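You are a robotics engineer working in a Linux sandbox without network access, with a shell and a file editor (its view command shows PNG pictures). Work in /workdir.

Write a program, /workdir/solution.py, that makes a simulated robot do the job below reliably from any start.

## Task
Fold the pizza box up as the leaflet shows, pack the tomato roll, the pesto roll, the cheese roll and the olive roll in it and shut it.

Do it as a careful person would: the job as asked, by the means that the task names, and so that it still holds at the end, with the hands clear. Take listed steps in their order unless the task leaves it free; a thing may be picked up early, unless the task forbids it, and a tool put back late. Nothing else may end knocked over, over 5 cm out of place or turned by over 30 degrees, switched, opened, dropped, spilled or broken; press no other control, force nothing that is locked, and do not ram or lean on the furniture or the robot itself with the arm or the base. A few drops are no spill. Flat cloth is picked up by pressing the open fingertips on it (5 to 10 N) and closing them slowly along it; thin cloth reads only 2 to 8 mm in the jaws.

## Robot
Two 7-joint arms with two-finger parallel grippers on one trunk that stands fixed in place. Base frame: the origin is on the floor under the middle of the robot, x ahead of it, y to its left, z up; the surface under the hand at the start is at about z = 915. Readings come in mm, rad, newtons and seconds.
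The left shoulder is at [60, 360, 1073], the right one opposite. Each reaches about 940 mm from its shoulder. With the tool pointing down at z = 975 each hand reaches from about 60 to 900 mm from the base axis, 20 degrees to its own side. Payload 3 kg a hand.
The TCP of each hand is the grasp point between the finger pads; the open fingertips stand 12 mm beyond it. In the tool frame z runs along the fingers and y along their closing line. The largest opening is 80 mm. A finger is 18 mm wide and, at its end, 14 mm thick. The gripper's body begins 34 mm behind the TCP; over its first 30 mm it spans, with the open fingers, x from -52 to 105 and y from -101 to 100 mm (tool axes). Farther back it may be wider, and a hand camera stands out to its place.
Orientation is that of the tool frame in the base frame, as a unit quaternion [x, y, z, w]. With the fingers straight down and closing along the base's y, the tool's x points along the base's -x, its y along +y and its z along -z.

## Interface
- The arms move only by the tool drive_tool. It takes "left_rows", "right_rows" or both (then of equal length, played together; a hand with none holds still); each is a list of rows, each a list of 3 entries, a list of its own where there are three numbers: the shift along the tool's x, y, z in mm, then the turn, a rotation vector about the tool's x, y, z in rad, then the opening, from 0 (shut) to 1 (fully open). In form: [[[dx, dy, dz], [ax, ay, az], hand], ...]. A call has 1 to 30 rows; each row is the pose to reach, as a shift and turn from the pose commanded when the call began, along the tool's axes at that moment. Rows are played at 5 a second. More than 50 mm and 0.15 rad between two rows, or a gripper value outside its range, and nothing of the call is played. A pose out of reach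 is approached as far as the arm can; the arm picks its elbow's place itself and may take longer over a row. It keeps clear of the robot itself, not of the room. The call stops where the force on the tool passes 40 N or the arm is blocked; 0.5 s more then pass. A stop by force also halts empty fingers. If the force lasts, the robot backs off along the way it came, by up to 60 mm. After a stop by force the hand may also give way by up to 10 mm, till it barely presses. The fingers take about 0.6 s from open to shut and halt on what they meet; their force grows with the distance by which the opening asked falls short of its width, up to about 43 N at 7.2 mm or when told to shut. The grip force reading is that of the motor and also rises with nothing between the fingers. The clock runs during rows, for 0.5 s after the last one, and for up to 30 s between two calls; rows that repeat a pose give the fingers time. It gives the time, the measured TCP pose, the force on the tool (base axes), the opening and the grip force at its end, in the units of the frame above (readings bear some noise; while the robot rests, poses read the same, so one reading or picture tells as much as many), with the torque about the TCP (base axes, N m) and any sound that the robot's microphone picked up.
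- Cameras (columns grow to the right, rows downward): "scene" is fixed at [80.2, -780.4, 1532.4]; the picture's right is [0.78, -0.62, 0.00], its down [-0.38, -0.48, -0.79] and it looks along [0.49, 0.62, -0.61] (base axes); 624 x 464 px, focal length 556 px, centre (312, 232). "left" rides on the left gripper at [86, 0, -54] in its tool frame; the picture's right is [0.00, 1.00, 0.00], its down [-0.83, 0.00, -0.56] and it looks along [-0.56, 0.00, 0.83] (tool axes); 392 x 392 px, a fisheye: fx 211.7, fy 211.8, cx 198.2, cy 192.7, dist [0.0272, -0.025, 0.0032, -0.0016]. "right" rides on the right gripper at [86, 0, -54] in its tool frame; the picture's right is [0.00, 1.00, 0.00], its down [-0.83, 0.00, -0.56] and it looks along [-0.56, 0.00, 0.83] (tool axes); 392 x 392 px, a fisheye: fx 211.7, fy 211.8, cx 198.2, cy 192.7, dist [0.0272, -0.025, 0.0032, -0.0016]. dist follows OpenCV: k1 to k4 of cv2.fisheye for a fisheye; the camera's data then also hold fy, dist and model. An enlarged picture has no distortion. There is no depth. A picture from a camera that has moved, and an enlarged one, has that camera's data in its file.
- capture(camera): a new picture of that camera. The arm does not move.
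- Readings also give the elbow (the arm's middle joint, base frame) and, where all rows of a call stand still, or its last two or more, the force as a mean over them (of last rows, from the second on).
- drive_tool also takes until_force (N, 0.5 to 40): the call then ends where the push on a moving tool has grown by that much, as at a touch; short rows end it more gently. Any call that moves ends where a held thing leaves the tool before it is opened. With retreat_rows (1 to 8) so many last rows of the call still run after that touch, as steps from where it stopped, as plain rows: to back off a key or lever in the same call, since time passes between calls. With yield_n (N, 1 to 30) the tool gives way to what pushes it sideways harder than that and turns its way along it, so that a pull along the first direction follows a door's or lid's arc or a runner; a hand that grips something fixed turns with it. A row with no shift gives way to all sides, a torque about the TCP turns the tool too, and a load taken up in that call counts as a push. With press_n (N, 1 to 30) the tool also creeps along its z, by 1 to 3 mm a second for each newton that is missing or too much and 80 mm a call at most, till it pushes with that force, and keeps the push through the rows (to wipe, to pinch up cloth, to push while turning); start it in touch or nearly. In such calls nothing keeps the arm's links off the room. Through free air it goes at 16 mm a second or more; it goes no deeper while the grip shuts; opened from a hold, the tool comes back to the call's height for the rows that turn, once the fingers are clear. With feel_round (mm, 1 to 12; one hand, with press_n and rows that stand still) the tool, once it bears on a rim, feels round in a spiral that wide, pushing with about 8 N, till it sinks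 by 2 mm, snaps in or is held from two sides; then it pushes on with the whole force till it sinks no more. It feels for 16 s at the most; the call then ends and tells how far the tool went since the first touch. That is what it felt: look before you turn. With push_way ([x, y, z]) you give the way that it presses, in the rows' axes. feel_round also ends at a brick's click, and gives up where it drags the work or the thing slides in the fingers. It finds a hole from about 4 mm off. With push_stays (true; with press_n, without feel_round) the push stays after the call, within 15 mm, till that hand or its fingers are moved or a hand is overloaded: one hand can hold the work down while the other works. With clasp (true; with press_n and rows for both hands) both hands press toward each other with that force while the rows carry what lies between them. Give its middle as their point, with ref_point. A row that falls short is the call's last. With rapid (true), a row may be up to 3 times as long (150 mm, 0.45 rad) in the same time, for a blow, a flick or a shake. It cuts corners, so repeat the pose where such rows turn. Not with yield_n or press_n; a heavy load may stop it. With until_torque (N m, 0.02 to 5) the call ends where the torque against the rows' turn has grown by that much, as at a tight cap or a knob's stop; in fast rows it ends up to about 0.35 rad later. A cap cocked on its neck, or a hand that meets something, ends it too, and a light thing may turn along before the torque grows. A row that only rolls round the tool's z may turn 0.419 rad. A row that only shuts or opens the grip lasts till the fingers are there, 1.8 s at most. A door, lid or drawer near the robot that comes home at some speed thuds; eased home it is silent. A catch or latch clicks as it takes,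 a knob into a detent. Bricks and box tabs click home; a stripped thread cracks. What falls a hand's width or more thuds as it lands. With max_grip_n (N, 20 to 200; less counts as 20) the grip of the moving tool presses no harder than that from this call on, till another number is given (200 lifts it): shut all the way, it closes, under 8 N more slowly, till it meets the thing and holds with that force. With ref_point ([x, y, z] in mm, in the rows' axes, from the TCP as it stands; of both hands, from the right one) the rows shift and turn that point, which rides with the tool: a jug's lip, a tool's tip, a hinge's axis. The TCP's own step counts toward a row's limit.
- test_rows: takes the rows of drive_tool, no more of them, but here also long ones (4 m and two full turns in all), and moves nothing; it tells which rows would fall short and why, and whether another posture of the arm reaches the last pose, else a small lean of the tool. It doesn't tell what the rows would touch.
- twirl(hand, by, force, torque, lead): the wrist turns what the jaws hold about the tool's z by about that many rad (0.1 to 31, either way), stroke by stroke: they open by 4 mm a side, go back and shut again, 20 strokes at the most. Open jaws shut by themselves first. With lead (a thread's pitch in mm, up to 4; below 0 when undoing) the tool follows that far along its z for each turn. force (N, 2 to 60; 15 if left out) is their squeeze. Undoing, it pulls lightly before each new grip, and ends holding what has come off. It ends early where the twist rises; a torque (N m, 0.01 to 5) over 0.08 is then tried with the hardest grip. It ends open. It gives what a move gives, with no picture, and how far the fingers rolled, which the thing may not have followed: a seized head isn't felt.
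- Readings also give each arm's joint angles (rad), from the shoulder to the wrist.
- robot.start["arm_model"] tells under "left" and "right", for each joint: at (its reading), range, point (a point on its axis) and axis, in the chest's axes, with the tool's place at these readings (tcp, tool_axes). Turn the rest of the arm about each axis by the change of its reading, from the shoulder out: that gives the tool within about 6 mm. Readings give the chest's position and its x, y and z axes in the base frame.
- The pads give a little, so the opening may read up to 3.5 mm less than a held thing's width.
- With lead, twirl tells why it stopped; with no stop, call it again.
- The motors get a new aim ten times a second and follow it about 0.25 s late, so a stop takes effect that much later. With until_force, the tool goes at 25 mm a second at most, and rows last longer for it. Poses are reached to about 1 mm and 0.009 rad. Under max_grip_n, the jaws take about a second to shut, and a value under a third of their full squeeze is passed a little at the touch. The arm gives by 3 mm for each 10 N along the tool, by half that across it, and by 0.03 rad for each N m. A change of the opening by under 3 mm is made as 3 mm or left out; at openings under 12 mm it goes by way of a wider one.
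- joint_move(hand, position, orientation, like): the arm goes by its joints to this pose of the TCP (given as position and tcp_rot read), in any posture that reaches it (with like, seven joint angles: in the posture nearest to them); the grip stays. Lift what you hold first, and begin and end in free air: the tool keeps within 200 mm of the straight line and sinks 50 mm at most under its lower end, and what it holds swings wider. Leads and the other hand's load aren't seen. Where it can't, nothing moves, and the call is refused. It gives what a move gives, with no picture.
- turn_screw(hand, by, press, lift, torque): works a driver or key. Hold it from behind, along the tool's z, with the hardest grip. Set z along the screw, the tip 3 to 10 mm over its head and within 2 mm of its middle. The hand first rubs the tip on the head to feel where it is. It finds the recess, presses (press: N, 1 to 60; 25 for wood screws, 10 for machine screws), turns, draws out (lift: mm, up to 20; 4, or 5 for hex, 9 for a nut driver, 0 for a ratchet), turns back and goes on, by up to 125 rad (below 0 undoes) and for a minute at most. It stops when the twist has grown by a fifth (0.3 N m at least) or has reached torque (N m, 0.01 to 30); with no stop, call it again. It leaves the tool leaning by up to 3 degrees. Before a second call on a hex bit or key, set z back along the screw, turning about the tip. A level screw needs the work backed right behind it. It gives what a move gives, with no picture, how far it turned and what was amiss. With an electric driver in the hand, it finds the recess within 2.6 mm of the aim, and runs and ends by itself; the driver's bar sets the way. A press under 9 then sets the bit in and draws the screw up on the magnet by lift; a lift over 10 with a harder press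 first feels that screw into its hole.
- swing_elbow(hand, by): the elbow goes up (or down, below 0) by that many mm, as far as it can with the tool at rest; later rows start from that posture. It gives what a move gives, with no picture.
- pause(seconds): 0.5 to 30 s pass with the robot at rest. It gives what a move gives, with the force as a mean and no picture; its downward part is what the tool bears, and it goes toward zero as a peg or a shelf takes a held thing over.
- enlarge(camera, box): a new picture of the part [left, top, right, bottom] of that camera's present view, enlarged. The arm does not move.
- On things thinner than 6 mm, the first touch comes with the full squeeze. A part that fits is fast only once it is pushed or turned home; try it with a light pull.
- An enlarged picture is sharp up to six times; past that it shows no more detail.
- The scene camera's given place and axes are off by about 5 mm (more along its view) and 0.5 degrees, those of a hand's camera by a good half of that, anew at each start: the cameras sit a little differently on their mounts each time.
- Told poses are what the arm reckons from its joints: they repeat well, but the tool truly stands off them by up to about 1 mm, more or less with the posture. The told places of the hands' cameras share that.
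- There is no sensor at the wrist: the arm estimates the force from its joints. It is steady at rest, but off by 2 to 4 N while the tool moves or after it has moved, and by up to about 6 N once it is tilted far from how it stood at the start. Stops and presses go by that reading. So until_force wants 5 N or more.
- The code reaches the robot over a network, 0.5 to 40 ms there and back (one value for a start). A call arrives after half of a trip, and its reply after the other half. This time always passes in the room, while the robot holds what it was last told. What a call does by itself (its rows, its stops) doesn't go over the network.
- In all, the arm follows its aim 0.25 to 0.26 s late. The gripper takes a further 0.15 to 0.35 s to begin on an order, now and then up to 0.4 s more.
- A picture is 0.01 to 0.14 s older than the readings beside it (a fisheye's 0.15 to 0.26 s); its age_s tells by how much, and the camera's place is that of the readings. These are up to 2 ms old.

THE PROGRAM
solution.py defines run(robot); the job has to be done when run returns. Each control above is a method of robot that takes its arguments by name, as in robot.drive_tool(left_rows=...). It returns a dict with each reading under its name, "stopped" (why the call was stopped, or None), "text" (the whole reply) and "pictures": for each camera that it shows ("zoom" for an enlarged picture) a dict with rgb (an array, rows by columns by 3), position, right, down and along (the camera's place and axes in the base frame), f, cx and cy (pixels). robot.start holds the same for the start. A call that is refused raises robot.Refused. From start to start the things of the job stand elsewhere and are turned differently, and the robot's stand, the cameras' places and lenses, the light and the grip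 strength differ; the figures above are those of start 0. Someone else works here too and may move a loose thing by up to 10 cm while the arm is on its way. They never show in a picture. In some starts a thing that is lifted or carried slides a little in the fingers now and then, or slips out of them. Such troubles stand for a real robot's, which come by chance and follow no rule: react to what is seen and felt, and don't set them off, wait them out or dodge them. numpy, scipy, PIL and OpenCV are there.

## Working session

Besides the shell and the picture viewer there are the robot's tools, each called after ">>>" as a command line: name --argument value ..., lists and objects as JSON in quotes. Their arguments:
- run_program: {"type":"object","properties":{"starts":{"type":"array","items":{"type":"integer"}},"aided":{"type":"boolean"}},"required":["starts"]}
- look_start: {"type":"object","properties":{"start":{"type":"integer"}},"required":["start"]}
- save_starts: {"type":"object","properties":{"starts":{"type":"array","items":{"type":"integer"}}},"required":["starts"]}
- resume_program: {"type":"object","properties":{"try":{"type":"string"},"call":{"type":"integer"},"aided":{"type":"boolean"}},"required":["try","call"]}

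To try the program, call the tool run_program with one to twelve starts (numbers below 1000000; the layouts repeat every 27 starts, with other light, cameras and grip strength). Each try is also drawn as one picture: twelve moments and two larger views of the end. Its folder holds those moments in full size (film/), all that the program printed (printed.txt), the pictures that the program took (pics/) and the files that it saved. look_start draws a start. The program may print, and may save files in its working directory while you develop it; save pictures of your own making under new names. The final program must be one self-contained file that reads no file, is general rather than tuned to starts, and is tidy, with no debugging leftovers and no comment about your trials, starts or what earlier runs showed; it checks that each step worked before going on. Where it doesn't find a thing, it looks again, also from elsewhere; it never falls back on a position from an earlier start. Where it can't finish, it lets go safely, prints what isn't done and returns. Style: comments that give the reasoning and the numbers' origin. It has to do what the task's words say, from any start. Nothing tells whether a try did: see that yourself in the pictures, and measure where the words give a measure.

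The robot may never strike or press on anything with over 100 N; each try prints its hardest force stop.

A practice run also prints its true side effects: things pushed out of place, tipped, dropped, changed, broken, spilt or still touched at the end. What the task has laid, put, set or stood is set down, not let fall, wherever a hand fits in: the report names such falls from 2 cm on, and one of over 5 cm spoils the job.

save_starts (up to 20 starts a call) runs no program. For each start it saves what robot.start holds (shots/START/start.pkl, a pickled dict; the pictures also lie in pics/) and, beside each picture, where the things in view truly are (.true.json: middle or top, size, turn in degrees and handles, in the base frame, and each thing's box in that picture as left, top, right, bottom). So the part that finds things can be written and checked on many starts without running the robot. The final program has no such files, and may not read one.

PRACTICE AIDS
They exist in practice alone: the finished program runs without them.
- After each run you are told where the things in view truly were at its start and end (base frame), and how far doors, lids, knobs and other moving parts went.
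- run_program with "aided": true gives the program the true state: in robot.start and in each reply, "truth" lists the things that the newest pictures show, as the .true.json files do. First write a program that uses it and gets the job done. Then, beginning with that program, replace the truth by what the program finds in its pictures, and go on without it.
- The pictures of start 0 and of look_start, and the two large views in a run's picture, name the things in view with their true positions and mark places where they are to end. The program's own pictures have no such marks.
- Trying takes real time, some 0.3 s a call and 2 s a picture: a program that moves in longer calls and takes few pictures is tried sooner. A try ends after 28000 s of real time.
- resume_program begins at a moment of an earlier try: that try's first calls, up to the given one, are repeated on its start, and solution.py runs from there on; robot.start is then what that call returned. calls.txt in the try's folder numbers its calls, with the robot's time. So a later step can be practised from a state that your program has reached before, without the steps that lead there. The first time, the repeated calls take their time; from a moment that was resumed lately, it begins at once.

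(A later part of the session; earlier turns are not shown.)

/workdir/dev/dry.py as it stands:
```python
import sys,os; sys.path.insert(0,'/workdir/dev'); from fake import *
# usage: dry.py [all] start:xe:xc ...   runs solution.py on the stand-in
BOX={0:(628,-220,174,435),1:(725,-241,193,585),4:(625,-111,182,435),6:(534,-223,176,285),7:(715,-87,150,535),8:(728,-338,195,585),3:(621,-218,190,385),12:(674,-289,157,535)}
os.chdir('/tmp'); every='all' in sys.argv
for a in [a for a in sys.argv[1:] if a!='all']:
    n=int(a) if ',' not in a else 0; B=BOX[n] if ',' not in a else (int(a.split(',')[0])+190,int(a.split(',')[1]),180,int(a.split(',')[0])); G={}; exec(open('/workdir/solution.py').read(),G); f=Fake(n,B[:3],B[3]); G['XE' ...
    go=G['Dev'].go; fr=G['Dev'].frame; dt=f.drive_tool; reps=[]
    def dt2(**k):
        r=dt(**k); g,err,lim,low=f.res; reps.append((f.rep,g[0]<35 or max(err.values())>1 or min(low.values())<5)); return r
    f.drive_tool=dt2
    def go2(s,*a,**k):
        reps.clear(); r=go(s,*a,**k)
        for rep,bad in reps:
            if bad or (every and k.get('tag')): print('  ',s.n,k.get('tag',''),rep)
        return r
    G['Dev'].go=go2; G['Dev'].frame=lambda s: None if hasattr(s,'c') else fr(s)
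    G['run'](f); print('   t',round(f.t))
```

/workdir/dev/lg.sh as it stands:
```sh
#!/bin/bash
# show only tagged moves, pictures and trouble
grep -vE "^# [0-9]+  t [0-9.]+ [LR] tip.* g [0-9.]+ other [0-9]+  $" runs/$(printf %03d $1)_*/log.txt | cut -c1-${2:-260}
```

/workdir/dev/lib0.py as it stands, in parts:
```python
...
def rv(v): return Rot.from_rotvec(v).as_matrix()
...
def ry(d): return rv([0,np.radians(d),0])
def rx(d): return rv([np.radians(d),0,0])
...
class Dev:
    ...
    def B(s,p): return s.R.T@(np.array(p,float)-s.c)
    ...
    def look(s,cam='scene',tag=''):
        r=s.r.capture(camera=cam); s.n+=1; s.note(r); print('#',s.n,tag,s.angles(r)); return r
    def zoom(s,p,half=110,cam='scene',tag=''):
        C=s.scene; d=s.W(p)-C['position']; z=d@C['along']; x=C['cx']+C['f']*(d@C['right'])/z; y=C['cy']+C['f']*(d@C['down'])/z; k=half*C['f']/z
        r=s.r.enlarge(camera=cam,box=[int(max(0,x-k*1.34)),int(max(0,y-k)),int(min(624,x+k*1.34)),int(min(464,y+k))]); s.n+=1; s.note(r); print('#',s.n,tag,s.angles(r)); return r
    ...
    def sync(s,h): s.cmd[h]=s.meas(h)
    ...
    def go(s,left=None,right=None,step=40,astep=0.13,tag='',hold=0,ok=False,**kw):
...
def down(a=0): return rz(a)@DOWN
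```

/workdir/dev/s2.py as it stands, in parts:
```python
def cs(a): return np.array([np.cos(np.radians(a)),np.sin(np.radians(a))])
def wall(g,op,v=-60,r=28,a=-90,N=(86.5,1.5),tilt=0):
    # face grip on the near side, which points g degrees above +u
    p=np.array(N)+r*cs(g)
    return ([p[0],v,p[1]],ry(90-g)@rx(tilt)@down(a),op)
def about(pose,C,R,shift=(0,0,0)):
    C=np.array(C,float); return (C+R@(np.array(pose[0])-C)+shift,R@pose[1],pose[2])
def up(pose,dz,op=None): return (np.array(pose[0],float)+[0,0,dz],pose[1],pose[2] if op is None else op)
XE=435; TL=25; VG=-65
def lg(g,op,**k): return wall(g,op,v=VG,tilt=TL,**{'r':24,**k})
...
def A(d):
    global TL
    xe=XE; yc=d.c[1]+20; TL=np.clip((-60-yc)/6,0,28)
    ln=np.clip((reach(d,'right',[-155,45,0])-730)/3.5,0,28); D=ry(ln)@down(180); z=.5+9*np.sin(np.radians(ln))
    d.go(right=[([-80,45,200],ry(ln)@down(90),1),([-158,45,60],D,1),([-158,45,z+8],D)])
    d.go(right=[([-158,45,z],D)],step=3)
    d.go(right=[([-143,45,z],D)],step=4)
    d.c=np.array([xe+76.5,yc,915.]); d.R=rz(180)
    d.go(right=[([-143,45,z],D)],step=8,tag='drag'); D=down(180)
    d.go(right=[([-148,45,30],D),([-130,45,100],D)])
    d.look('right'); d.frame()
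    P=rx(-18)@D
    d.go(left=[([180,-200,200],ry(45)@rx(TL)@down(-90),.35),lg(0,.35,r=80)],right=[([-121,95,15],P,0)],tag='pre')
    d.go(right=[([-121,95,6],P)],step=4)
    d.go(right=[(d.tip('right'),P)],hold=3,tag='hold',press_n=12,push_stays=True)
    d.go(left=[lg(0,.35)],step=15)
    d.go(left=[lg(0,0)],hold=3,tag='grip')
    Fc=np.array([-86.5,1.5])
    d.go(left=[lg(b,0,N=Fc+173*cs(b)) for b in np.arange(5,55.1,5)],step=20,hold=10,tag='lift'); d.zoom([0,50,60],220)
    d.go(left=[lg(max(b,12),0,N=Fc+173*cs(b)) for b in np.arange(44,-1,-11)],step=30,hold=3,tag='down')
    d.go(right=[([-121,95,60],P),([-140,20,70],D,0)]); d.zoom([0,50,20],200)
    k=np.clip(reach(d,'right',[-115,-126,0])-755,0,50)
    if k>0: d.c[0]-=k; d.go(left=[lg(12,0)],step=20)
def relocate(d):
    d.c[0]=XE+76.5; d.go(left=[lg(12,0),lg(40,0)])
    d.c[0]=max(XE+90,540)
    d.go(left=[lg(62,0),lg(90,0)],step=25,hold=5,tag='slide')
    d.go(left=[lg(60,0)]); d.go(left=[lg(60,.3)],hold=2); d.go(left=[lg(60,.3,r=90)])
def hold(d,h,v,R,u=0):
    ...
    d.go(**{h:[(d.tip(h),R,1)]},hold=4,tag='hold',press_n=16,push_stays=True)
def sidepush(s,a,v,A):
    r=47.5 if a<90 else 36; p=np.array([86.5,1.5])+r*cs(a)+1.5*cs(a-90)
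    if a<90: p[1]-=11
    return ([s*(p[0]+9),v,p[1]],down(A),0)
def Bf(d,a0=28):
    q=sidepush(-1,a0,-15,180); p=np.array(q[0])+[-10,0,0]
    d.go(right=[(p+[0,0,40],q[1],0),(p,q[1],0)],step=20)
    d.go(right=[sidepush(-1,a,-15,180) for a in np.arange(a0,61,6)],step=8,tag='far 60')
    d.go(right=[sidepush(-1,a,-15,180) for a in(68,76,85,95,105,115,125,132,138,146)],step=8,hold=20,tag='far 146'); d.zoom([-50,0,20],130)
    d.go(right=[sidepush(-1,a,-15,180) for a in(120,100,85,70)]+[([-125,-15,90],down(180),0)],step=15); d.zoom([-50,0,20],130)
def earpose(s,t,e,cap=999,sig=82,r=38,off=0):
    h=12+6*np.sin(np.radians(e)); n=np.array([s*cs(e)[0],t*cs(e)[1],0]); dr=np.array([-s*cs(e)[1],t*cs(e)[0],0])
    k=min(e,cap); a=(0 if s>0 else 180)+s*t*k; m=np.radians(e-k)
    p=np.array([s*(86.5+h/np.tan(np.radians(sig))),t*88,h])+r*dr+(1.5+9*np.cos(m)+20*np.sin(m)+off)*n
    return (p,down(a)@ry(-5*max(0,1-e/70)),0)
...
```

```bash
cd /workdir; dev/lg.sh 26 250
```

```text
# 4 drag t 11.9 R tip [-142.7   45.3    0.5] err [0.3 0.3 0. ] F [-1.7  0.7  0.1] w 80.0 g 0.1 other 2  
# 6   | box [511.0, -209.0, 917.0] 180.0 tilt 0
# 7 pre t 19.8 L tip [166.  -65.8   1.8] err [-0.5 -0.8  0.2] F [1.1 3.9 0.8] w 28.2 g 0.1 R tip [-120.3   95.    14.8] err [ 0.7 -0.  -0.2] F [ 0.4  0.4 -0.7] w 0.0 g 33.5 other 4  
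# 9 hold t 22.2 R tip [-120.7   95.1    6.2] err [0. 0. 0.] F [ 4.2  2.8 10.6] w 0.0 g 33.1 other 4  
# 11 grip t 26.0 L tip [110.8 -64.9   1.8] err [0.3 0.1 0.2] F [2.7 2.5 2.6] w 2.6 g 43.0 other 13  
# 12 lift t 30.8 L tip [ 30.  -66.6 167.4] err [ 3.5 -1.7  4.5] F [ 9.4 -7.6  6.4] w 2.6 g 43.0 other 12  
# 13  L_back_ear=-1 R_side=4 L_side=39 back_wall=10 L_lid_wing=10 lid=5 | box [547.0, -208.0, 994.0] 179.0 tilt 51
# 14 down t 33.9 L tip [109.4 -64.6   7.4] err [-0.6  0.4  0.8] F [0.2 6.1 3.8] w 2.6 g 42.8 other 12  
# 16  R_side=11 L_side=9 | box [512.0, -207.0, 917.0] -180.0 tilt 0
# 18 far 60 t 38.9 R tip [-127.   -15.1   28.6] err [-4.9 -0.1 -1.4] F [-15.9   2.3   5.2] w 0.0 g 33.2 other 11  
# 20 far 146 t 46.1 R tip [-68.8 -16.8  21.4] err [-2.2 -1.8 -1.5] F [-7.8  1.2  7.8] w 0.0 g 33.2 other 8  
# 21  L_side=142 R_side=11 L_front_ear=-12 L_back_ear=-13 | box [508.0, -209.0, 916.0] 180.0 tilt 0
# 23  R_side=11 L_side=81 L_front_ear=-1 L_back_ear=-1 | box [512.0, -208.0, 917.0] -180.0 tilt 0
# 25 ear -1 -1 t 55.1 R tip [ -52.5 -108.9   16.1] err [-4.1 -3.2 -1.8] F [-17.8  -7.1   3.2] w 0.0 g 33.7 other 18  
# 26  L_front_ear=52 front_wall=-3 wall_top=2 R_side=13 L_side=94 back_wall=1 | box [498.0, -219.0, 919.0] 176.0 tilt 2
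# 29 ear -1 1 t 64.8 R tip [-50.3  92.7  11.7] err [-0.3 -0.7 -6.2] F [-2.5  5.2  0.6] w 0.0 g 33.0 other 3  
# 30  L_back_ear=101 back_wall=-1 R_side=11 L_side=92 front_wall=1 wall_top=1 L_lid_wing=1 | box [511.0, -207.0, 918.0] 180.0 tilt 1
# 34 slide t 75.3 L tip [ 85.5 -64.9  27.9] err [-0.9  0.1  2.4] F [0.4 0.  4.4] w 2.6 g 42.9 other 0  
# 40 hold t 84.7 L tip [  -0.9 -169.1    6. ] err [0. 0. 0.] F [ 2.2 -5.3 14.9] w 80.0 g 0.0 other 1  
# 41  L_front_ear=25 L_lid_wing=1 | box [542.0, -210.0, 917.0] 180.0 tilt 0
# 44 near 146 t 95.5 R tip [67.2 18.2 19.9] err [ 0.7 -1.8 -3. ] F [3.8 1.1 7.8] w 0.0 g 33.4 other 17  
# 45  R_side=136 R_front_ear=-2 L_front_ear=25 R_back_ear=-2 L_side=81 | box [551.0, -209.0, 916.0] -178.0 tilt 0
# 47  L_front_ear=25 R_side=78 R_back_ear=-1 R_front_ear=-1 L_side=81 | box [551.0, -209.0, 917.0] -178.0 tilt 0
# 49 ear 1 1 t 104.5 R tip [50.4 92.1 12. ] err [ 0.3 -1.3 -5.9] F [-0.5  4.4  0.9] w 0.0 g 32.7 other 16  
# 50  R_back_ear=120 back_wall=-1 R_side=80 L_front_ear=25 R_front_ear=-1 L_back_ear=54 | box [549.0, -208.0, 917.0] -179.0 tilt 0
# 55 rgrip t 114.6 R tip [90.  44.5 20.1] err [ 0.9 -0.5 -5.3] F [0.7 1.1 2.1] w 2.6 g 43.0 other 3  
# 57 ear 1 -1 t 122.1 L tip [ 50.4 -92.9   9.5] err [ 0.4  0.6 -8.4] F [-1.7 -4.  -0.3] w 0.0 g 32.9 other 4  
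# 58  R_front_ear=99 R_side=84 R_back_ear=64 L_front_ear=25 L_back_ear=53 | box [539.0, -211.0, 916.0] 180.0 tilt 0
# 61 pitch t 131.9 R tip [ 88.6 -33.4 124.5] err [-0.2 -0.4 -3.4] F [-0.6  3.8  4.9] w 2.6 g 43.4 other 1  
# 62  R_side=82 R_back_ear=64 back_wall=-3 R_front_ear=54 L_back_ear=53 front_wall=14 L_side=65 lid=-2 wall_top=14 | box [541.0, -152.0, 996.0] 180.0 tilt 39
# 64  R_side=83 R_back_ear=64 back_wall=9 R_front_ear=52 L_back_ear=53 front_wall=1 L_side=65 | box [539.0, -202.0, 930.0] -179.0 tilt 9
# 65  R_side=83 R_back_ear=64 back_wall=9 R_front_ear=52 L_back_ear=53 front_wall=1 L_side=65 | box [539.0, -202.0, 930.0] -179.0 tilt 9
```

```bash
cd /workdir
python3 - <<'E'
s=open('dev/s2.py').read()
s=s.replace("[-121,95,","[-100,95,").replace("np.arange(5,55.1,5)],step=20,hold=10","np.arange(5,50.1,5)],step=20,hold=10").replace("np.arange(44,-1,-11)","np.arange(40,-1,-10)")
s=s.replace("([-140,20,70],D,0)]); d.zoom","([-140,20,70],D,0)]); d.sync('right'); d.zoom").replace("yc=d.c[1]+20","yc=d.c[1]+5")
a=s.index('def relocate'); b=s.index('def sidepush')
s=s[:a]+'''def relocate(d):
    d.c[0]=XE+76.5; d.go(left=[lg(12,0),lg(40,0)])
    d.c[0]=max(XE+90,540)
    d.go(left=[lg(66,0),lg(100,0)],step=25,hold=8,tag='slide'); d.go(left=[lg(80,0)])
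'''+s[b:]
s=s.replace("def Bf(d,a0=28)","def Bf(d,a0=20)")
a=s.index('def earpose')
s=s[:a]+'''def earaxes(s,t,e): return np.array([s*cs(e)[0],t*cs(e)[1],0]),np.array([-s*cs(e)[1],t*cs(e)[0],0])
def earpose(s,t,e,sig=80,r=38,off=0):
    h=12+7*np.sin(np.radians(min(e,90))); n,dr=earaxes(s,t,e)
    k=min(e,100); m=np.radians(e-k)
    p=np.array([s*(86.5+30/np.tan(np.radians(sig))),t*88,h])+r*dr+(1.5+9*np.cos(m)+18*np.sin(m)+off)*n
    return (p,down(s*t*k)@ry(-8*max(0,1-e/70)),0)
def padpose(s,t,e,sig=84,r=36,off=0):
    # the pad of one finger of the open hand pushes the ear
    h=8+7*np.sin(np.radians(min(e,90))); n,dr=earaxes(s,t,e); k=min(e,90); m=np.radians(e-k); nk,dk=earaxes(s,t,k)
    p=np.array([s*(86.5+h/np.tan(np.radians(sig))),t*88,h])+r*dr+(1.5+9*np.sin(m)+off)*n
    L=rv(np.cross([0,0,1],nk)*np.radians(9*max(0,1-e/90)))
    return (p-40*L@nk,L@down(90+s*t*k),1)
def ear(d,h,s,t,f=earpose,top=127.5):
    q=f(s,t,0,off=16)
    d.go(**{h:[up(q,70),q]})
    d.go(**{h:[f(s,t,e) for e in np.arange(0,top+.1,7.5)]},hold=12,step=14,astep=.14,tag=f'ear {s} {t}')
    d.zoom([s*50,t*90,20],100)
    d.go(**{h:[f(s,t,e) for e in np.linspace(top,55,6)[1:]]+[up(f(s,t,55),70)]},step=30,astep=.14)
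def rgrip(op,g=80,v=58,tilt=-25): return wall(g,op,v=v,r=24,a=90,tilt=tilt)
def swap(d):
    d.go(left=[lg(55,0)]); d.go(left=[lg(55,.4)],hold=2); d.go(left=[lg(55,.4,r=90),([130,-190,100],down(-30),0)])
    q=rgrip(.4,60); d.go(right=[([150,120,120],q[1],.4),(q[0]+60*np.array([.5,0,.87]),q[1],.4)]); d.go(right=[q],step=25)
    d.go(right=[rgrip(0,60)],hold=3,tag='rgrip'); d.go(right=[rgrip(0)]); d.zoom([0,0,20],150)
def regrip(d,g,a,b):
    d.go(right=[rgrip(0,g,*a)]); d.go(right=[rgrip(.2,g,*a)],hold=2); d.go(right=[rgrip(.2,g,*b)],step=25); d.go(right=[rgrip(0,g,*b)],hold=3)
def pitch(d,P=55):
    d.go(left=[([60,-450,280],down(-60),1)])
    regrip(d,62,(58,-25),(-45,-5))
    way=[about(rgrip(0,62,-45,-5),[0,-91.5,1.5],rx(p),[0,0,min(1,p/20)]) for p in np.arange(0,P+.1,5)]
    d.go(right=way,hold=10,tag='pitch'); d.zoom([0,-50,60],200)
    d.go(right=way[::-1],step=30); d.zoom([0,-90,20],130)
    regrip(d,62,(-45,-5),(58,-25)); d.zoom([0,-90,20],130)
def dirn(a): return np.array([-cs(a)[0],cs(a)[1]])
C0=np.array([-91.5,1.5])
def chain(a,b,r): return C0+48*dirn(a)+7*dirn(a+b/2)+r*dirn(a+b)
def finger(p,lean,w,off,u=0):
    # the point of the inner finger's tip that lies off mm behind its pad face is put at p=(v,z)
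    R=rx(lean)@down(0); y=rx(lean)@np.array([0,1.,0])
    return (np.array([u,p[0],p[1]])-y*(w/2+off),R,w/80)
def E1(d,a0=26):
    W=50
    def p1(a): return finger(C0+102.5*dirn(a)+[-1.5,-11],0,W,15)
    q=p1(a0); p=np.array(q[0])+[0,-14,0]
    d.go(left=[(p+[0,0,80],q[1],W/80),(p,q[1],W/80)])
    d.go(left=[p1(a) for a in np.arange(a0,74.1,6)],tag='p1',step=12); d.zoom([0,-90,40],130)
    d.go(right=[rgrip(0,90)],tag='wall'); 
    d.go(left=[p1(a) for a in(80,86,90)],tag='p1b',step=12,hold=3); d.zoom([0,-90,40],130)
def E2(d):
    W=50
    def p2(b): return finger(chain(90,b,37+max(0,b-60)/3)+1.5*dirn(b),0,W,15)
    for B in((10,20,30,40),(50,60,70,80,90)):
        d.go(left=[p2(b) for b in B],tag=f'p2 {B[-1]}',hold=1,step=8); d.zoom([0,-90,40],130)
def E3(d):
    def inner(b):
        v,z=chain(90,b,32+3*(b-90)/90)+1.5*dirn(b); vo=-93.5-6*max(0,(120-b)/30); return finger((v,z),0,v-vo,0)
    for B in((96,102,108,114,120),(125,130,135,140,145,150),(155,160,165,170,175,180)):
        d.go(left=[inner(b) for b in B],tag=f'p3 {B[-1]}',hold=2); d.zoom([0,-90,40],130)
    q=inner(180)
    d.go(left=[(q[0],q[1],0)],hold=4,tag='pinch'); d.zoom([0,-90,40],130)
    d.go(left=[(q[0],q[1],.4)],hold=3); d.go(left=[up(q,100,.4)])
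    d.zoom([0,-90,40],130); d.look('left')
'''
open('dev/s2.py','w').write(s)
E
cat > dev/e20.py <<'E'
def main(robot):
    d=Dev(robot); d.scene=robot.start['pictures']['scene']
    A(d); Bf(d); ear(d,'right',-1,-1,padpose); ear(d,'right',-1,1,padpose)
    d.go(right=[([-20,240,150],down(0),0)])
    relocate(d); ear(d,'right',1,1); swap(d); ear(d,'left',1,-1); pitch(d); E1(d); E2(d); E3(d)
E
cat dev/lib0.py dev/s2.py dev/e20.py > solution.py; python3 dev/dry.py 0 8 6 7
```

```text
start 0
   40 ear 1 1 gap 29 L7R5 r: lim 0.14 j4 low 57
   40 ear 1 1 gap 29 L7R5 r: lim 0.45 j4 low 64
   42  gap 33 L7R5 r: lim 0.37 j4 low 63
   46  gap -7 L4R3 r: lim 0.03 j4 low 115
   47  gap 19 L4R3 r: lim 0.06 j4 low 55
   61 pitch gap -10 L4R5 r: lim 0.16 j4 low 61
   63  gap -5 L4R5 r: lim 0.12 j4 low 61
   t 155
start 8
   40 ear 1 1 gap 16 L7R5 r: lim 0.60 j4 low 58
   40 ear 1 1 gap 16 L7R5 r: lim 0.90 j4 low 64
   42  gap 20 L7R5 r: lim 0.85 j4 low 63
   53 ear 1 -1 gap 70 L6R5 l: ERR 35 lim 0.00 j4 low 58
   53 ear 1 -1 gap 70 L6R5 l: ERR 35 lim 0.01 j4 low 62
   55  gap 70 L6R5 l: ERR 29 lim 0.00 j4 low 62
   71 p1 gap 143 L8R8 l: ERR 24 lim 0.00 j4 low 80
   74 p1b gap 123 L8R5 l: ERR 45 lim 0.00 j4 low 130
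   76 p2 40 gap 123 L8R5 l: ERR 64 lim 0.00 j4 low 130
   78 p2 90 gap 123 L8R5 l: ERR 79 lim 0.00 j4 low 130
   80 p3 120 gap 123 L8R5 l: ERR 81 lim 0.00 j4 low 130
   82 p3 150 gap 123 L8R5 l: ERR 80 lim 0.00 j4 low 130
   84 p3 180 gap 123 L8R5 l: ERR 73 lim 0.00 j4 low 130
   86 pinch gap 123 L8R5 l: ERR 67 lim 0.00 j4 low 130
   88  gap 123 L8R5 l: ERR 67 lim 0.00 j4 low 130
   89  gap 123 L8R5 l: ERR 84 lim 0.00 j4 low 130
   t 156
start 6
   40 ear 1 1 gap 30 L7R5 r: lim 0.14 j4 low 56
   40 ear 1 1 gap 30 L7R5 r: lim 0.45 j4 low 64
   42  gap 34 L7R5 r: lim 0.37 j4 low 63
   43  gap 92 L7R8 l: lim 0.33 j6 low 3
   44  gap 99 L7R8 l: lim 0.33 j6 low 3
   t 157
start 7
   12 lift gap 50 L5R5 l: ERR 56 lim 0.00 j6 low 80
   14 down gap 50 L5R5 l: ERR 1 lim 0.00 j6 low 80
   37 slide gap 97 L5R5 l: ERR 209 lim 0.00 j6 low 71
   38  gap 97 L5R5 l: ERR 181 lim 0.00 j6 low 71
   39  gap -3 L5R5 r: lim 0.47 j4 low 65
   41 ear 1 1 gap -85 L5R5 r: lim 0.49 j4 low 58
   41 ear 1 1 gap -85 L5R5 r: lim 0.84 j4 low 64
   43  gap -83 L5R5 r: lim 0.72 j4 low 63
   44  gap -23 L5R5 l: ERR 102 lim 0.00 j6 low 66
   45  gap -20 L5R5 l: lim 0.05 j6 low 69
   46  gap -27 L5R5 l: ERR 226 lim 0.00 j6 low 102
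   47  gap -48 L5R5 r: lim 0.18 j4 low 123
   48  gap -58 L5R5 r: lim 0.33 j6 low 63
   49 rgrip gap -42 L5R5 r: lim 0.33 j6 low 63
   50  gap -53 L5R5 r: lim 0.46 j4 low 63
   52  gap -45 L5R5 l: ERR 229 lim 0.00 j6 low 134
   54 ear 1 -1 gap -45 L5R5 l: ERR 194 lim 0.00 j6 low 134
   54 ear 1 -1 gap -45 L5R5 l: ERR 175 lim 0.00 j6 low 134
   56  gap -45 L5R5 l: ERR 206 lim 0.00 j6 low 134
   57  gap -45 L5R5 l: ERR 287 lim 0.00 j6 low 134
   58  gap -50 L5R5 r: lim 0.39 j4 low 63
   59  gap -36 L5R5 r: lim 0.39 j4 low 63
   60  gap -57 L7R6 r: lim 0.00 j1 low 65
   61  gap -57 L7R6 r: lim 0.43 j1 low 69
   62 pitch gap -86 L6R5 r: ERR 117 lim 0.02 j1 low 69
   64  gap -87 L6R5 r: ERR 117 lim 0.02 j1 low 69
   66  gap -57 L7R6 r: lim 0.29 j2 low 69
   67  gap -57 L7R6 r: lim 0.31 j2 low 69
   68  gap -53 L5R6 r: lim 0.28 j2 low 63
   71  gap 48 L5R6 l: ERR 280 lim 0.00 j6 low 134
   72 p1 gap 48 L5R6 l: ERR 284 lim 0.00 j6 low 134
   75 p1b gap 70 L5R5 l: ERR 293 lim 0.00 j6 low 134
   77 p2 40 gap 70 L5R5 l: ERR 297 lim 0.00 j6 low 134
   79 p2 90 gap 70 L5R5 l: ERR 296 lim 0.00 j6 low 134
   81 p3 120 gap 70 L5R5 l: ERR 290 lim 0.00 j6 low 134
   83 p3 150 gap 70 L5R5 l: ERR 283 lim 0.00 j6 low 134
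   85 p3 180 gap 70 L5R5 l: ERR 275 lim 0.00 j6 low 134
   87 pinch gap 70 L5R5 l: ERR 270 lim 0.00 j6 low 134
   89  gap 70 L5R5 l: ERR 270 lim 0.00 j6 low 134
   90  gap 70 L5R5 l: ERR 316 lim 0.00 j6 low 134
   t 155
```

```bash
cd /workdir && ls && ls dev runs 2>/dev/null
```

```text
dev
geo.py
pics
runs
shots
solution.py
start0
dev:
dry.py
e1.py
e10.py
e11.py
e12.py
e13.py
e14.py
e15.py
e16.py
e17.py
e18.py
e19.py
e2.py
e20.py
e3.py
e4.py
e5.py
e6.py
e7.py
e8.py
e9.py
fake.py
lg.sh
lib0.py
rect.py
s2.py
sheet.py
steps.py

runs:
002_start0
003_start0
004_start0
005_start0
006_start0
007_start0
008_start0
009_start0
010_start0
011_start0
012_start0
013_start0
014_start0
015_start1
016_start0
017_start0
018_start0
019_start0
020_start0
021_start0
022_start0
023_start0
024_start0
025_start0
026_start0
```

```bash
cd /workdir && cat dev/lib0.py && cat dev/s2.py && cat dev/e20.py
```

```text
import numpy as np
from scipy.spatial.transform import Rotation as Rot
np.set_printoptions(precision=1,suppress=True,linewidth=200)
def rv(v): return Rot.from_rotvec(v).as_matrix()
def rz(d): return rv([0,0,np.radians(d)])
def ry(d): return rv([0,np.radians(d),0])
def rx(d): return rv([np.radians(d),0,0])
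TIP=12.0
_f=open('log.txt','w'); _j=open('joints.txt','w')
def print(*a):
    _f.write(' '.join(str(x) for x in a)+'\n'); _f.flush()

class Quit(Exception): pass
def run(robot):
    try: main(robot)
    except Quit: pass
class Dev:
    def __init__(s,robot):
        s.r=robot; s.last=robot.start; s.T={}; s.n=0
        s.cmd={h:s.meas(h) for h in('left','right')}
        s.op={h:min(1,s.last[h+'_gripper_width']/80) for h in('left','right')}
        s.note(robot.start); s.frame()
    def meas(s,h): return np.array(s.last[h+'_position'],float),Rot.from_quat(s.last[h+'_tcp_rot']).as_matrix()
    def note(s,r):
        if 'left_position' in r:
            s.last=r; _j.write(repr([s.n]+[list(r[h+k]) for h in('left','right') for k in('_position','_tcp_rot','_joint angles','_elbow')])+'\n'); _j.flush()
        for t in r.get('truth',[]) or []: s.T[t['name']]=t
    def frame(s):
        if 'pizza box' not in s.T: s.look()
        b=s.T['pizza box']; s.c=np.array([b['centre'][0],b['centre'][1],915.0]); s.R=rz(b['yaw'])
    def W(s,p): return s.c+s.R@np.array(p,float)
    def B(s,p): return s.R.T@(np.array(p,float)-s.c)
    def angles(s,r):
        return ' '.join(f"{t['name'][10:].replace('right','R').replace('left','L').replace(' ','_')}={t['now']:.0f}" for t in r.get('truth',[]) if 'now' in t and t['name'].startswith('pizza') and abs(t['now'])>.5)+''.join(f" | box {t['centre']} {t['yaw']} tilt {t['tilt']}" for t in r.get('truth',[]) if t['name']=='pizza box')
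    def look(s,cam='scene',tag=''):
        r=s.r.capture(camera=cam); s.n+=1; s.note(r); print('#',s.n,tag,s.angles(r)); return r
    def zoom(s,p,half=110,cam='scene',tag=''):
        C=s.scene; d=s.W(p)-C['position']; z=d@C['along']; x=C['cx']+C['f']*(d@C['right'])/z; y=C['cy']+C['f']*(d@C['down'])/z; k=half*C['f']/z
        r=s.r.enlarge(camera=cam,box=[int(max(0,x-k*1.34)),int(max(0,y-k)),int(min(624,x+k*1.34)),int(min(464,y+k))]); s.n+=1; s.note(r); print('#',s.n,tag,s.angles(r)); return r
    def pose(s,tip,Rb):
        R=s.R@Rb; return s.W(tip)-TIP*R[:,2],R
    def tip(s,h):
        p,R=s.meas(h); return s.B(p+TIP*R[:,2])
    def sync(s,h): s.cmd[h]=s.meas(h)
    def expand(s,h,way,step,astep):
        p0,R0=s.cmd[h]; o0=s.op[h]; out=[]
        for w in way:
            p,R=s.pose(w[0],w[1]); o=w[2] if len(w)>2 and w[2] is not None else o0
            d=Rot.from_matrix(R0.T@R).as_rotvec()
            n=max(1,int(np.ceil(max(np.linalg.norm(p-p0)/step,np.linalg.norm(d)/astep))))
            t0=p0+TIP*R0[:,2]; t1=p+TIP*R[:,2]
            for i in range(1,n+1):
                Ri=R0@rv(d*i/n); out.append((t0+(t1-t0)*i/n-TIP*Ri[:,2],Ri,o))
            p0,R0,o0=p,R,o
        return out
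    def go(s,left=None,right=None,step=40,astep=0.13,tag='',hold=0,ok=False,**kw):
        P={h:s.expand(h,w,step,astep) for h,w in(('left',left),('right',right)) if w}
        n=max(len(v) for v in P.values())+hold
        for h in P: P[h]+=[P[h][-1]]*(n-len(P[h]))
        for i in range(0,n,30):
            a={}
            for h in P:
                p0,R0=s.cmd[h]
                a[h+'_rows']=[[(R0.T@(p-p0)).tolist(),Rot.from_matrix(R0.T@R).as_rotvec().tolist(),float(o)] for p,R,o in P[h][i:i+30]]
            r=s.r.drive_tool(**a,**kw); s.n+=1; s.note(r)
            for h in P:
                p,R,o=P[h][i:i+30][-1]; s.cmd[h]=(p,R); s.op[h]=o
            short='out of reach' in r['text']
            if r['stopped'] or 'press_n' in kw or short:
                for h in (('left','right') if r['stopped'] else P): s.sync(h)
            if r['stopped'] or short: break
        extra=[l for l in r['text'].split('\n') if not l.startswith(('left_','right_','t:','chest','left joints','right joints','stopped','stops so far'))]
        print('#',s.n,tag,'t',r['t'],' '.join(f"{h[0].upper()} tip {s.tip(h)} err {s.R.T@(s.meas(h)[0]-s.cmd[h][0])} F {s.R.T@np.array(r[h+'_ft_force'])} w {r[h+'_gripper_width']} g {r[h+'_grip_force']}" for h in P),f"other {np.linalg.norm(r[('left' if 'right' in P else 'right')+'_ft_force']):.0f}",(r['stopped'] or '')[:90],extra or '')
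        if short or (r['stopped'] and not ok): s.look(); s.look('left'); s.look('right'); raise Quit
        return r
# tool straight down, its x along the box's +u (towards the robot), turned by a about the vertical
DOWN=np.diag([1.,-1,-1])
def down(a=0): return rz(a)@DOWN
def cs(a): return np.array([np.cos(np.radians(a)),np.sin(np.radians(a))])
def wall(g,op,v=-60,r=28,a=-90,N=(86.5,1.5),tilt=0):
    # face grip on the near side, which points g degrees above +u
    p=np.array(N)+r*cs(g)
    return ([p[0],v,p[1]],ry(90-g)@rx(tilt)@down(a),op)
def about(pose,C,R,shift=(0,0,0)):
    C=np.array(C,float); return (C+R@(np.array(pose[0])-C)+shift,R@pose[1],pose[2])
def up(pose,dz,op=None): return (np.array(pose[0],float)+[0,0,dz],pose[1],pose[2] if op is None else op)
XE=435; TL=25; VG=-65
def lg(g,op,**k): return wall(g,op,v=VG,tilt=TL,**{'r':24,**k})
def reach(d,h,p): return np.linalg.norm(d.W(p)[:2]-[60,360 if h=='left' else -360])
def A(d):
    global TL
    xe=XE; yc=d.c[1]+5; TL=np.clip((-60-yc)/6,0,28)
    ln=np.clip((reach(d,'right',[-155,45,0])-730)/3.5,0,28); D=ry(ln)@down(180); z=.5+9*np.sin(np.radians(ln))
    d.go(right=[([-80,45,200],ry(ln)@down(90),1),([-158,45,60],D,1),([-158,45,z+8],D)])
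    d.go(right=[([-158,45,z],D)],step=3)
    d.go(right=[([-143,45,z],D)],step=4)
    d.c=np.array([xe+76.5,yc,915.]); d.R=rz(180)
    d.go(right=[([-143,45,z],D)],step=8,tag='drag'); D=down(180)
    d.go(right=[([-148,45,30],D),([-130,45,100],D)])
    d.look('right'); d.frame()
    P=rx(-18)@D
    d.go(left=[([180,-200,200],ry(45)@rx(TL)@down(-90),.35),lg(0,.35,r=80)],right=[([-100,95,15],P,0)],tag='pre')
    d.go(right=[([-100,95,6],P)],step=4)
    d.go(right=[(d.tip('right'),P)],hold=3,tag='hold',press_n=12,push_stays=True)
    d.go(left=[lg(0,.35)],step=15)
    d.go(left=[lg(0,0)],hold=3,tag='grip')
    Fc=np.array([-86.5,1.5])
    d.go(left=[lg(b,0,N=Fc+173*cs(b)) for b in np.arange(5,50.1,5)],step=20,hold=10,tag='lift'); d.zoom([0,50,60],220)
    d.go(left=[lg(max(b,12),0,N=Fc+173*cs(b)) for b in np.arange(40,-1,-10)],step=30,hold=3,tag='down')
    d.go(right=[([-100,95,60],P),([-140,20,70],D,0)]); d.sync('right'); d.zoom([0,50,20],200)
    k=np.clip(reach(d,'right',[-115,-126,0])-755,0,50)
    if k>0: d.c[0]-=k; d.go(left=[lg(12,0)],step=20)
def relocate(d):
    d.c[0]=XE+76.5; d.go(left=[lg(12,0),lg(40,0)])
    d.c[0]=max(XE+90,540)
    d.go(left=[lg(66,0),lg(100,0)],step=25,hold=8,tag='slide'); d.go(left=[lg(80,0)])
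def sidepush(s,a,v,A):
    r=47.5 if a<90 else 36; p=np.array([86.5,1.5])+r*cs(a)+1.5*cs(a-90)
    if a<90: p[1]-=11
    return ([s*(p[0]+9),v,p[1]],down(A),0)
def Bf(d,a0=20):
    q=sidepush(-1,a0,-15,180); p=np.array(q[0])+[-10,0,0]
    d.go(right=[(p+[0,0,40],q[1],0),(p,q[1],0)],step=20)
    d.go(right=[sidepush(-1,a,-15,180) for a in np.arange(a0,61,6)],step=8,tag='far 60')
    d.go(right=[sidepush(-1,a,-15,180) for a in(68,76,85,95,105,115,125,132,138,146)],step=8,hold=20,tag='far 146'); d.zoom([-50,0,20],130)
    d.go(right=[sidepush(-1,a,-15,180) for a in(120,100,85,70)]+[([-125,-15,90],down(180),0)],step=15); d.zoom([-50,0,20],130)
def earaxes(s,t,e): return np.array([s*cs(e)[0],t*cs(e)[1],0]),np.array([-s*cs(e)[1],t*cs(e)[0],0])
def earpose(s,t,e,sig=80,r=38,off=0):
    h=12+7*np.sin(np.radians(min(e,90))); n,dr=earaxes(s,t,e)
    k=min(e,100); m=np.radians(e-k)
    p=np.array([s*(86.5+30/np.tan(np.radians(sig))),t*88,h])+r*dr+(1.5+9*np.cos(m)+18*np.sin(m)+off)*n
    return (p,down(s*t*k)@ry(-8*max(0,1-e/70)),0)
def padpose(s,t,e,sig=84,r=36,off=0):
    # the pad of one finger of the open hand pushes the ear
    h=8+7*np.sin(np.radians(min(e,90))); n,dr=earaxes(s,t,e); k=min(e,90); m=np.radians(e-k); nk,dk=earaxes(s,t,k)
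    p=np.array([s*(86.5+h/np.tan(np.radians(sig))),t*88,h])+r*dr+(1.5+9*np.sin(m)+off)*n
    L=rv(np.cross([0,0,1],nk)*np.radians(9*max(0,1-e/90)))
    return (p-40*L@nk,L@down(90+s*t*k),1)
def ear(d,h,s,t,f=earpose,top=127.5):
    q=f(s,t,0,off=16)
    d.go(**{h:[up(q,70),q]})
    d.go(**{h:[f(s,t,e) for e in np.arange(0,top+.1,7.5)]},hold=12,step=14,astep=.14,tag=f'ear {s} {t}')
    d.zoom([s*50,t*90,20],100)
    d.go(**{h:[f(s,t,e) for e in np.linspace(top,55,6)[1:]]+[up(f(s,t,55),70)]},step=30,astep=.14)
def rgrip(op,g=80,v=58,tilt=-25): return wall(g,op,v=v,r=24,a=90,tilt=tilt)
def swap(d):
    d.go(left=[lg(55,0)]); d.go(left=[lg(55,.4)],hold=2); d.go(left=[lg(55,.4,r=90),([130,-190,100],down(-30),0)])
    q=rgrip(.4,60); d.go(right=[([150,120,120],q[1],.4),(q[0]+60*np.array([.5,0,.87]),q[1],.4)]); d.go(right=[q],step=25)
    d.go(right=[rgrip(0,60)],hold=3,tag='rgrip'); d.go(right=[rgrip(0)]); d.zoom([0,0,20],150)
def regrip(d,g,a,b):
    d.go(right=[rgrip(0,g,*a)]); d.go(right=[rgrip(.2,g,*a)],hold=2); d.go(right=[rgrip(.2,g,*b)],step=25); d.go(right=[rgrip(0,g,*b)],hold=3)
def pitch(d,P=55):
    d.go(left=[([60,-450,280],down(-60),1)])
    regrip(d,62,(58,-25),(-45,-5))
    way=[about(rgrip(0,62,-45,-5),[0,-91.5,1.5],rx(p),[0,0,min(1,p/20)]) for p in np.arange(0,P+.1,5)]
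    d.go(right=way,hold=10,tag='pitch'); d.zoom([0,-50,60],200)
    d.go(right=way[::-1],step=30); d.zoom([0,-90,20],130)
    regrip(d,62,(-45,-5),(58,-25)); d.zoom([0,-90,20],130)
def dirn(a): return np.array([-cs(a)[0],cs(a)[1]])
C0=np.array([-91.5,1.5])
def chain(a,b,r): return C0+48*dirn(a)+7*dirn(a+b/2)+r*dirn(a+b)
def finger(p,lean,w,off,u=0):
    # the point of the inner finger's tip that lies off mm behind its pad face is put at p=(v,z)
    R=rx(lean)@down(0); y=rx(lean)@np.array([0,1.,0])
    return (np.array([u,p[0],p[1]])-y*(w/2+off),R,w/80)
def E1(d,a0=26):
    W=50
    def p1(a): return finger(C0+102.5*dirn(a)+[-1.5,-11],0,W,15)
    q=p1(a0); p=np.array(q[0])+[0,-14,0]
    d.go(left=[(p+[0,0,80],q[1],W/80),(p,q[1],W/80)])
    d.go(left=[p1(a) for a in np.arange(a0,74.1,6)],tag='p1',step=12); d.zoom([0,-90,40],130)
    d.go(right=[rgrip(0,90)],tag='wall'); 
    d.go(left=[p1(a) for a in(80,86,90)],tag='p1b',step=12,hold=3); d.zoom([0,-90,40],130)
def E2(d):
    W=50
    def p2(b): return finger(chain(90,b,37+max(0,b-60)/3)+1.5*dirn(b),0,W,15)
    for B in((10,20,30,40),(50,60,70,80,90)):
        d.go(left=[p2(b) for b in B],tag=f'p2 {B[-1]}',hold=1,step=8); d.zoom([0,-90,40],130)
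def E3(d):
    def inner(b):
        v,z=chain(90,b,32+3*(b-90)/90)+1.5*dirn(b); vo=-93.5-6*max(0,(120-b)/30); return finger((v,z),0,v-vo,0)
    for B in((96,102,108,114,120),(125,130,135,140,145,150),(155,160,165,170,175,180)):
        d.go(left=[inner(b) for b in B],tag=f'p3 {B[-1]}',hold=2); d.zoom([0,-90,40],130)
    q=inner(180)
    d.go(left=[(q[0],q[1],0)],hold=4,tag='pinch'); d.zoom([0,-90,40],130)
    d.go(left=[(q[0],q[1],.4)],hold=3); d.go(left=[up(q,100,.4)])
    d.zoom([0,-90,40],130); d.look('left')
def main(robot):
    d=Dev(robot); d.scene=robot.start['pictures']['scene']
    A(d); Bf(d); ear(d,'right',-1,-1,padpose); ear(d,'right',-1,1,padpose)
    d.go(right=[([-20,240,150],down(0),0)])
    relocate(d); ear(d,'right',1,1); swap(d); ear(d,'left',1,-1); pitch(d); E1(d); E2(d); E3(d)
```

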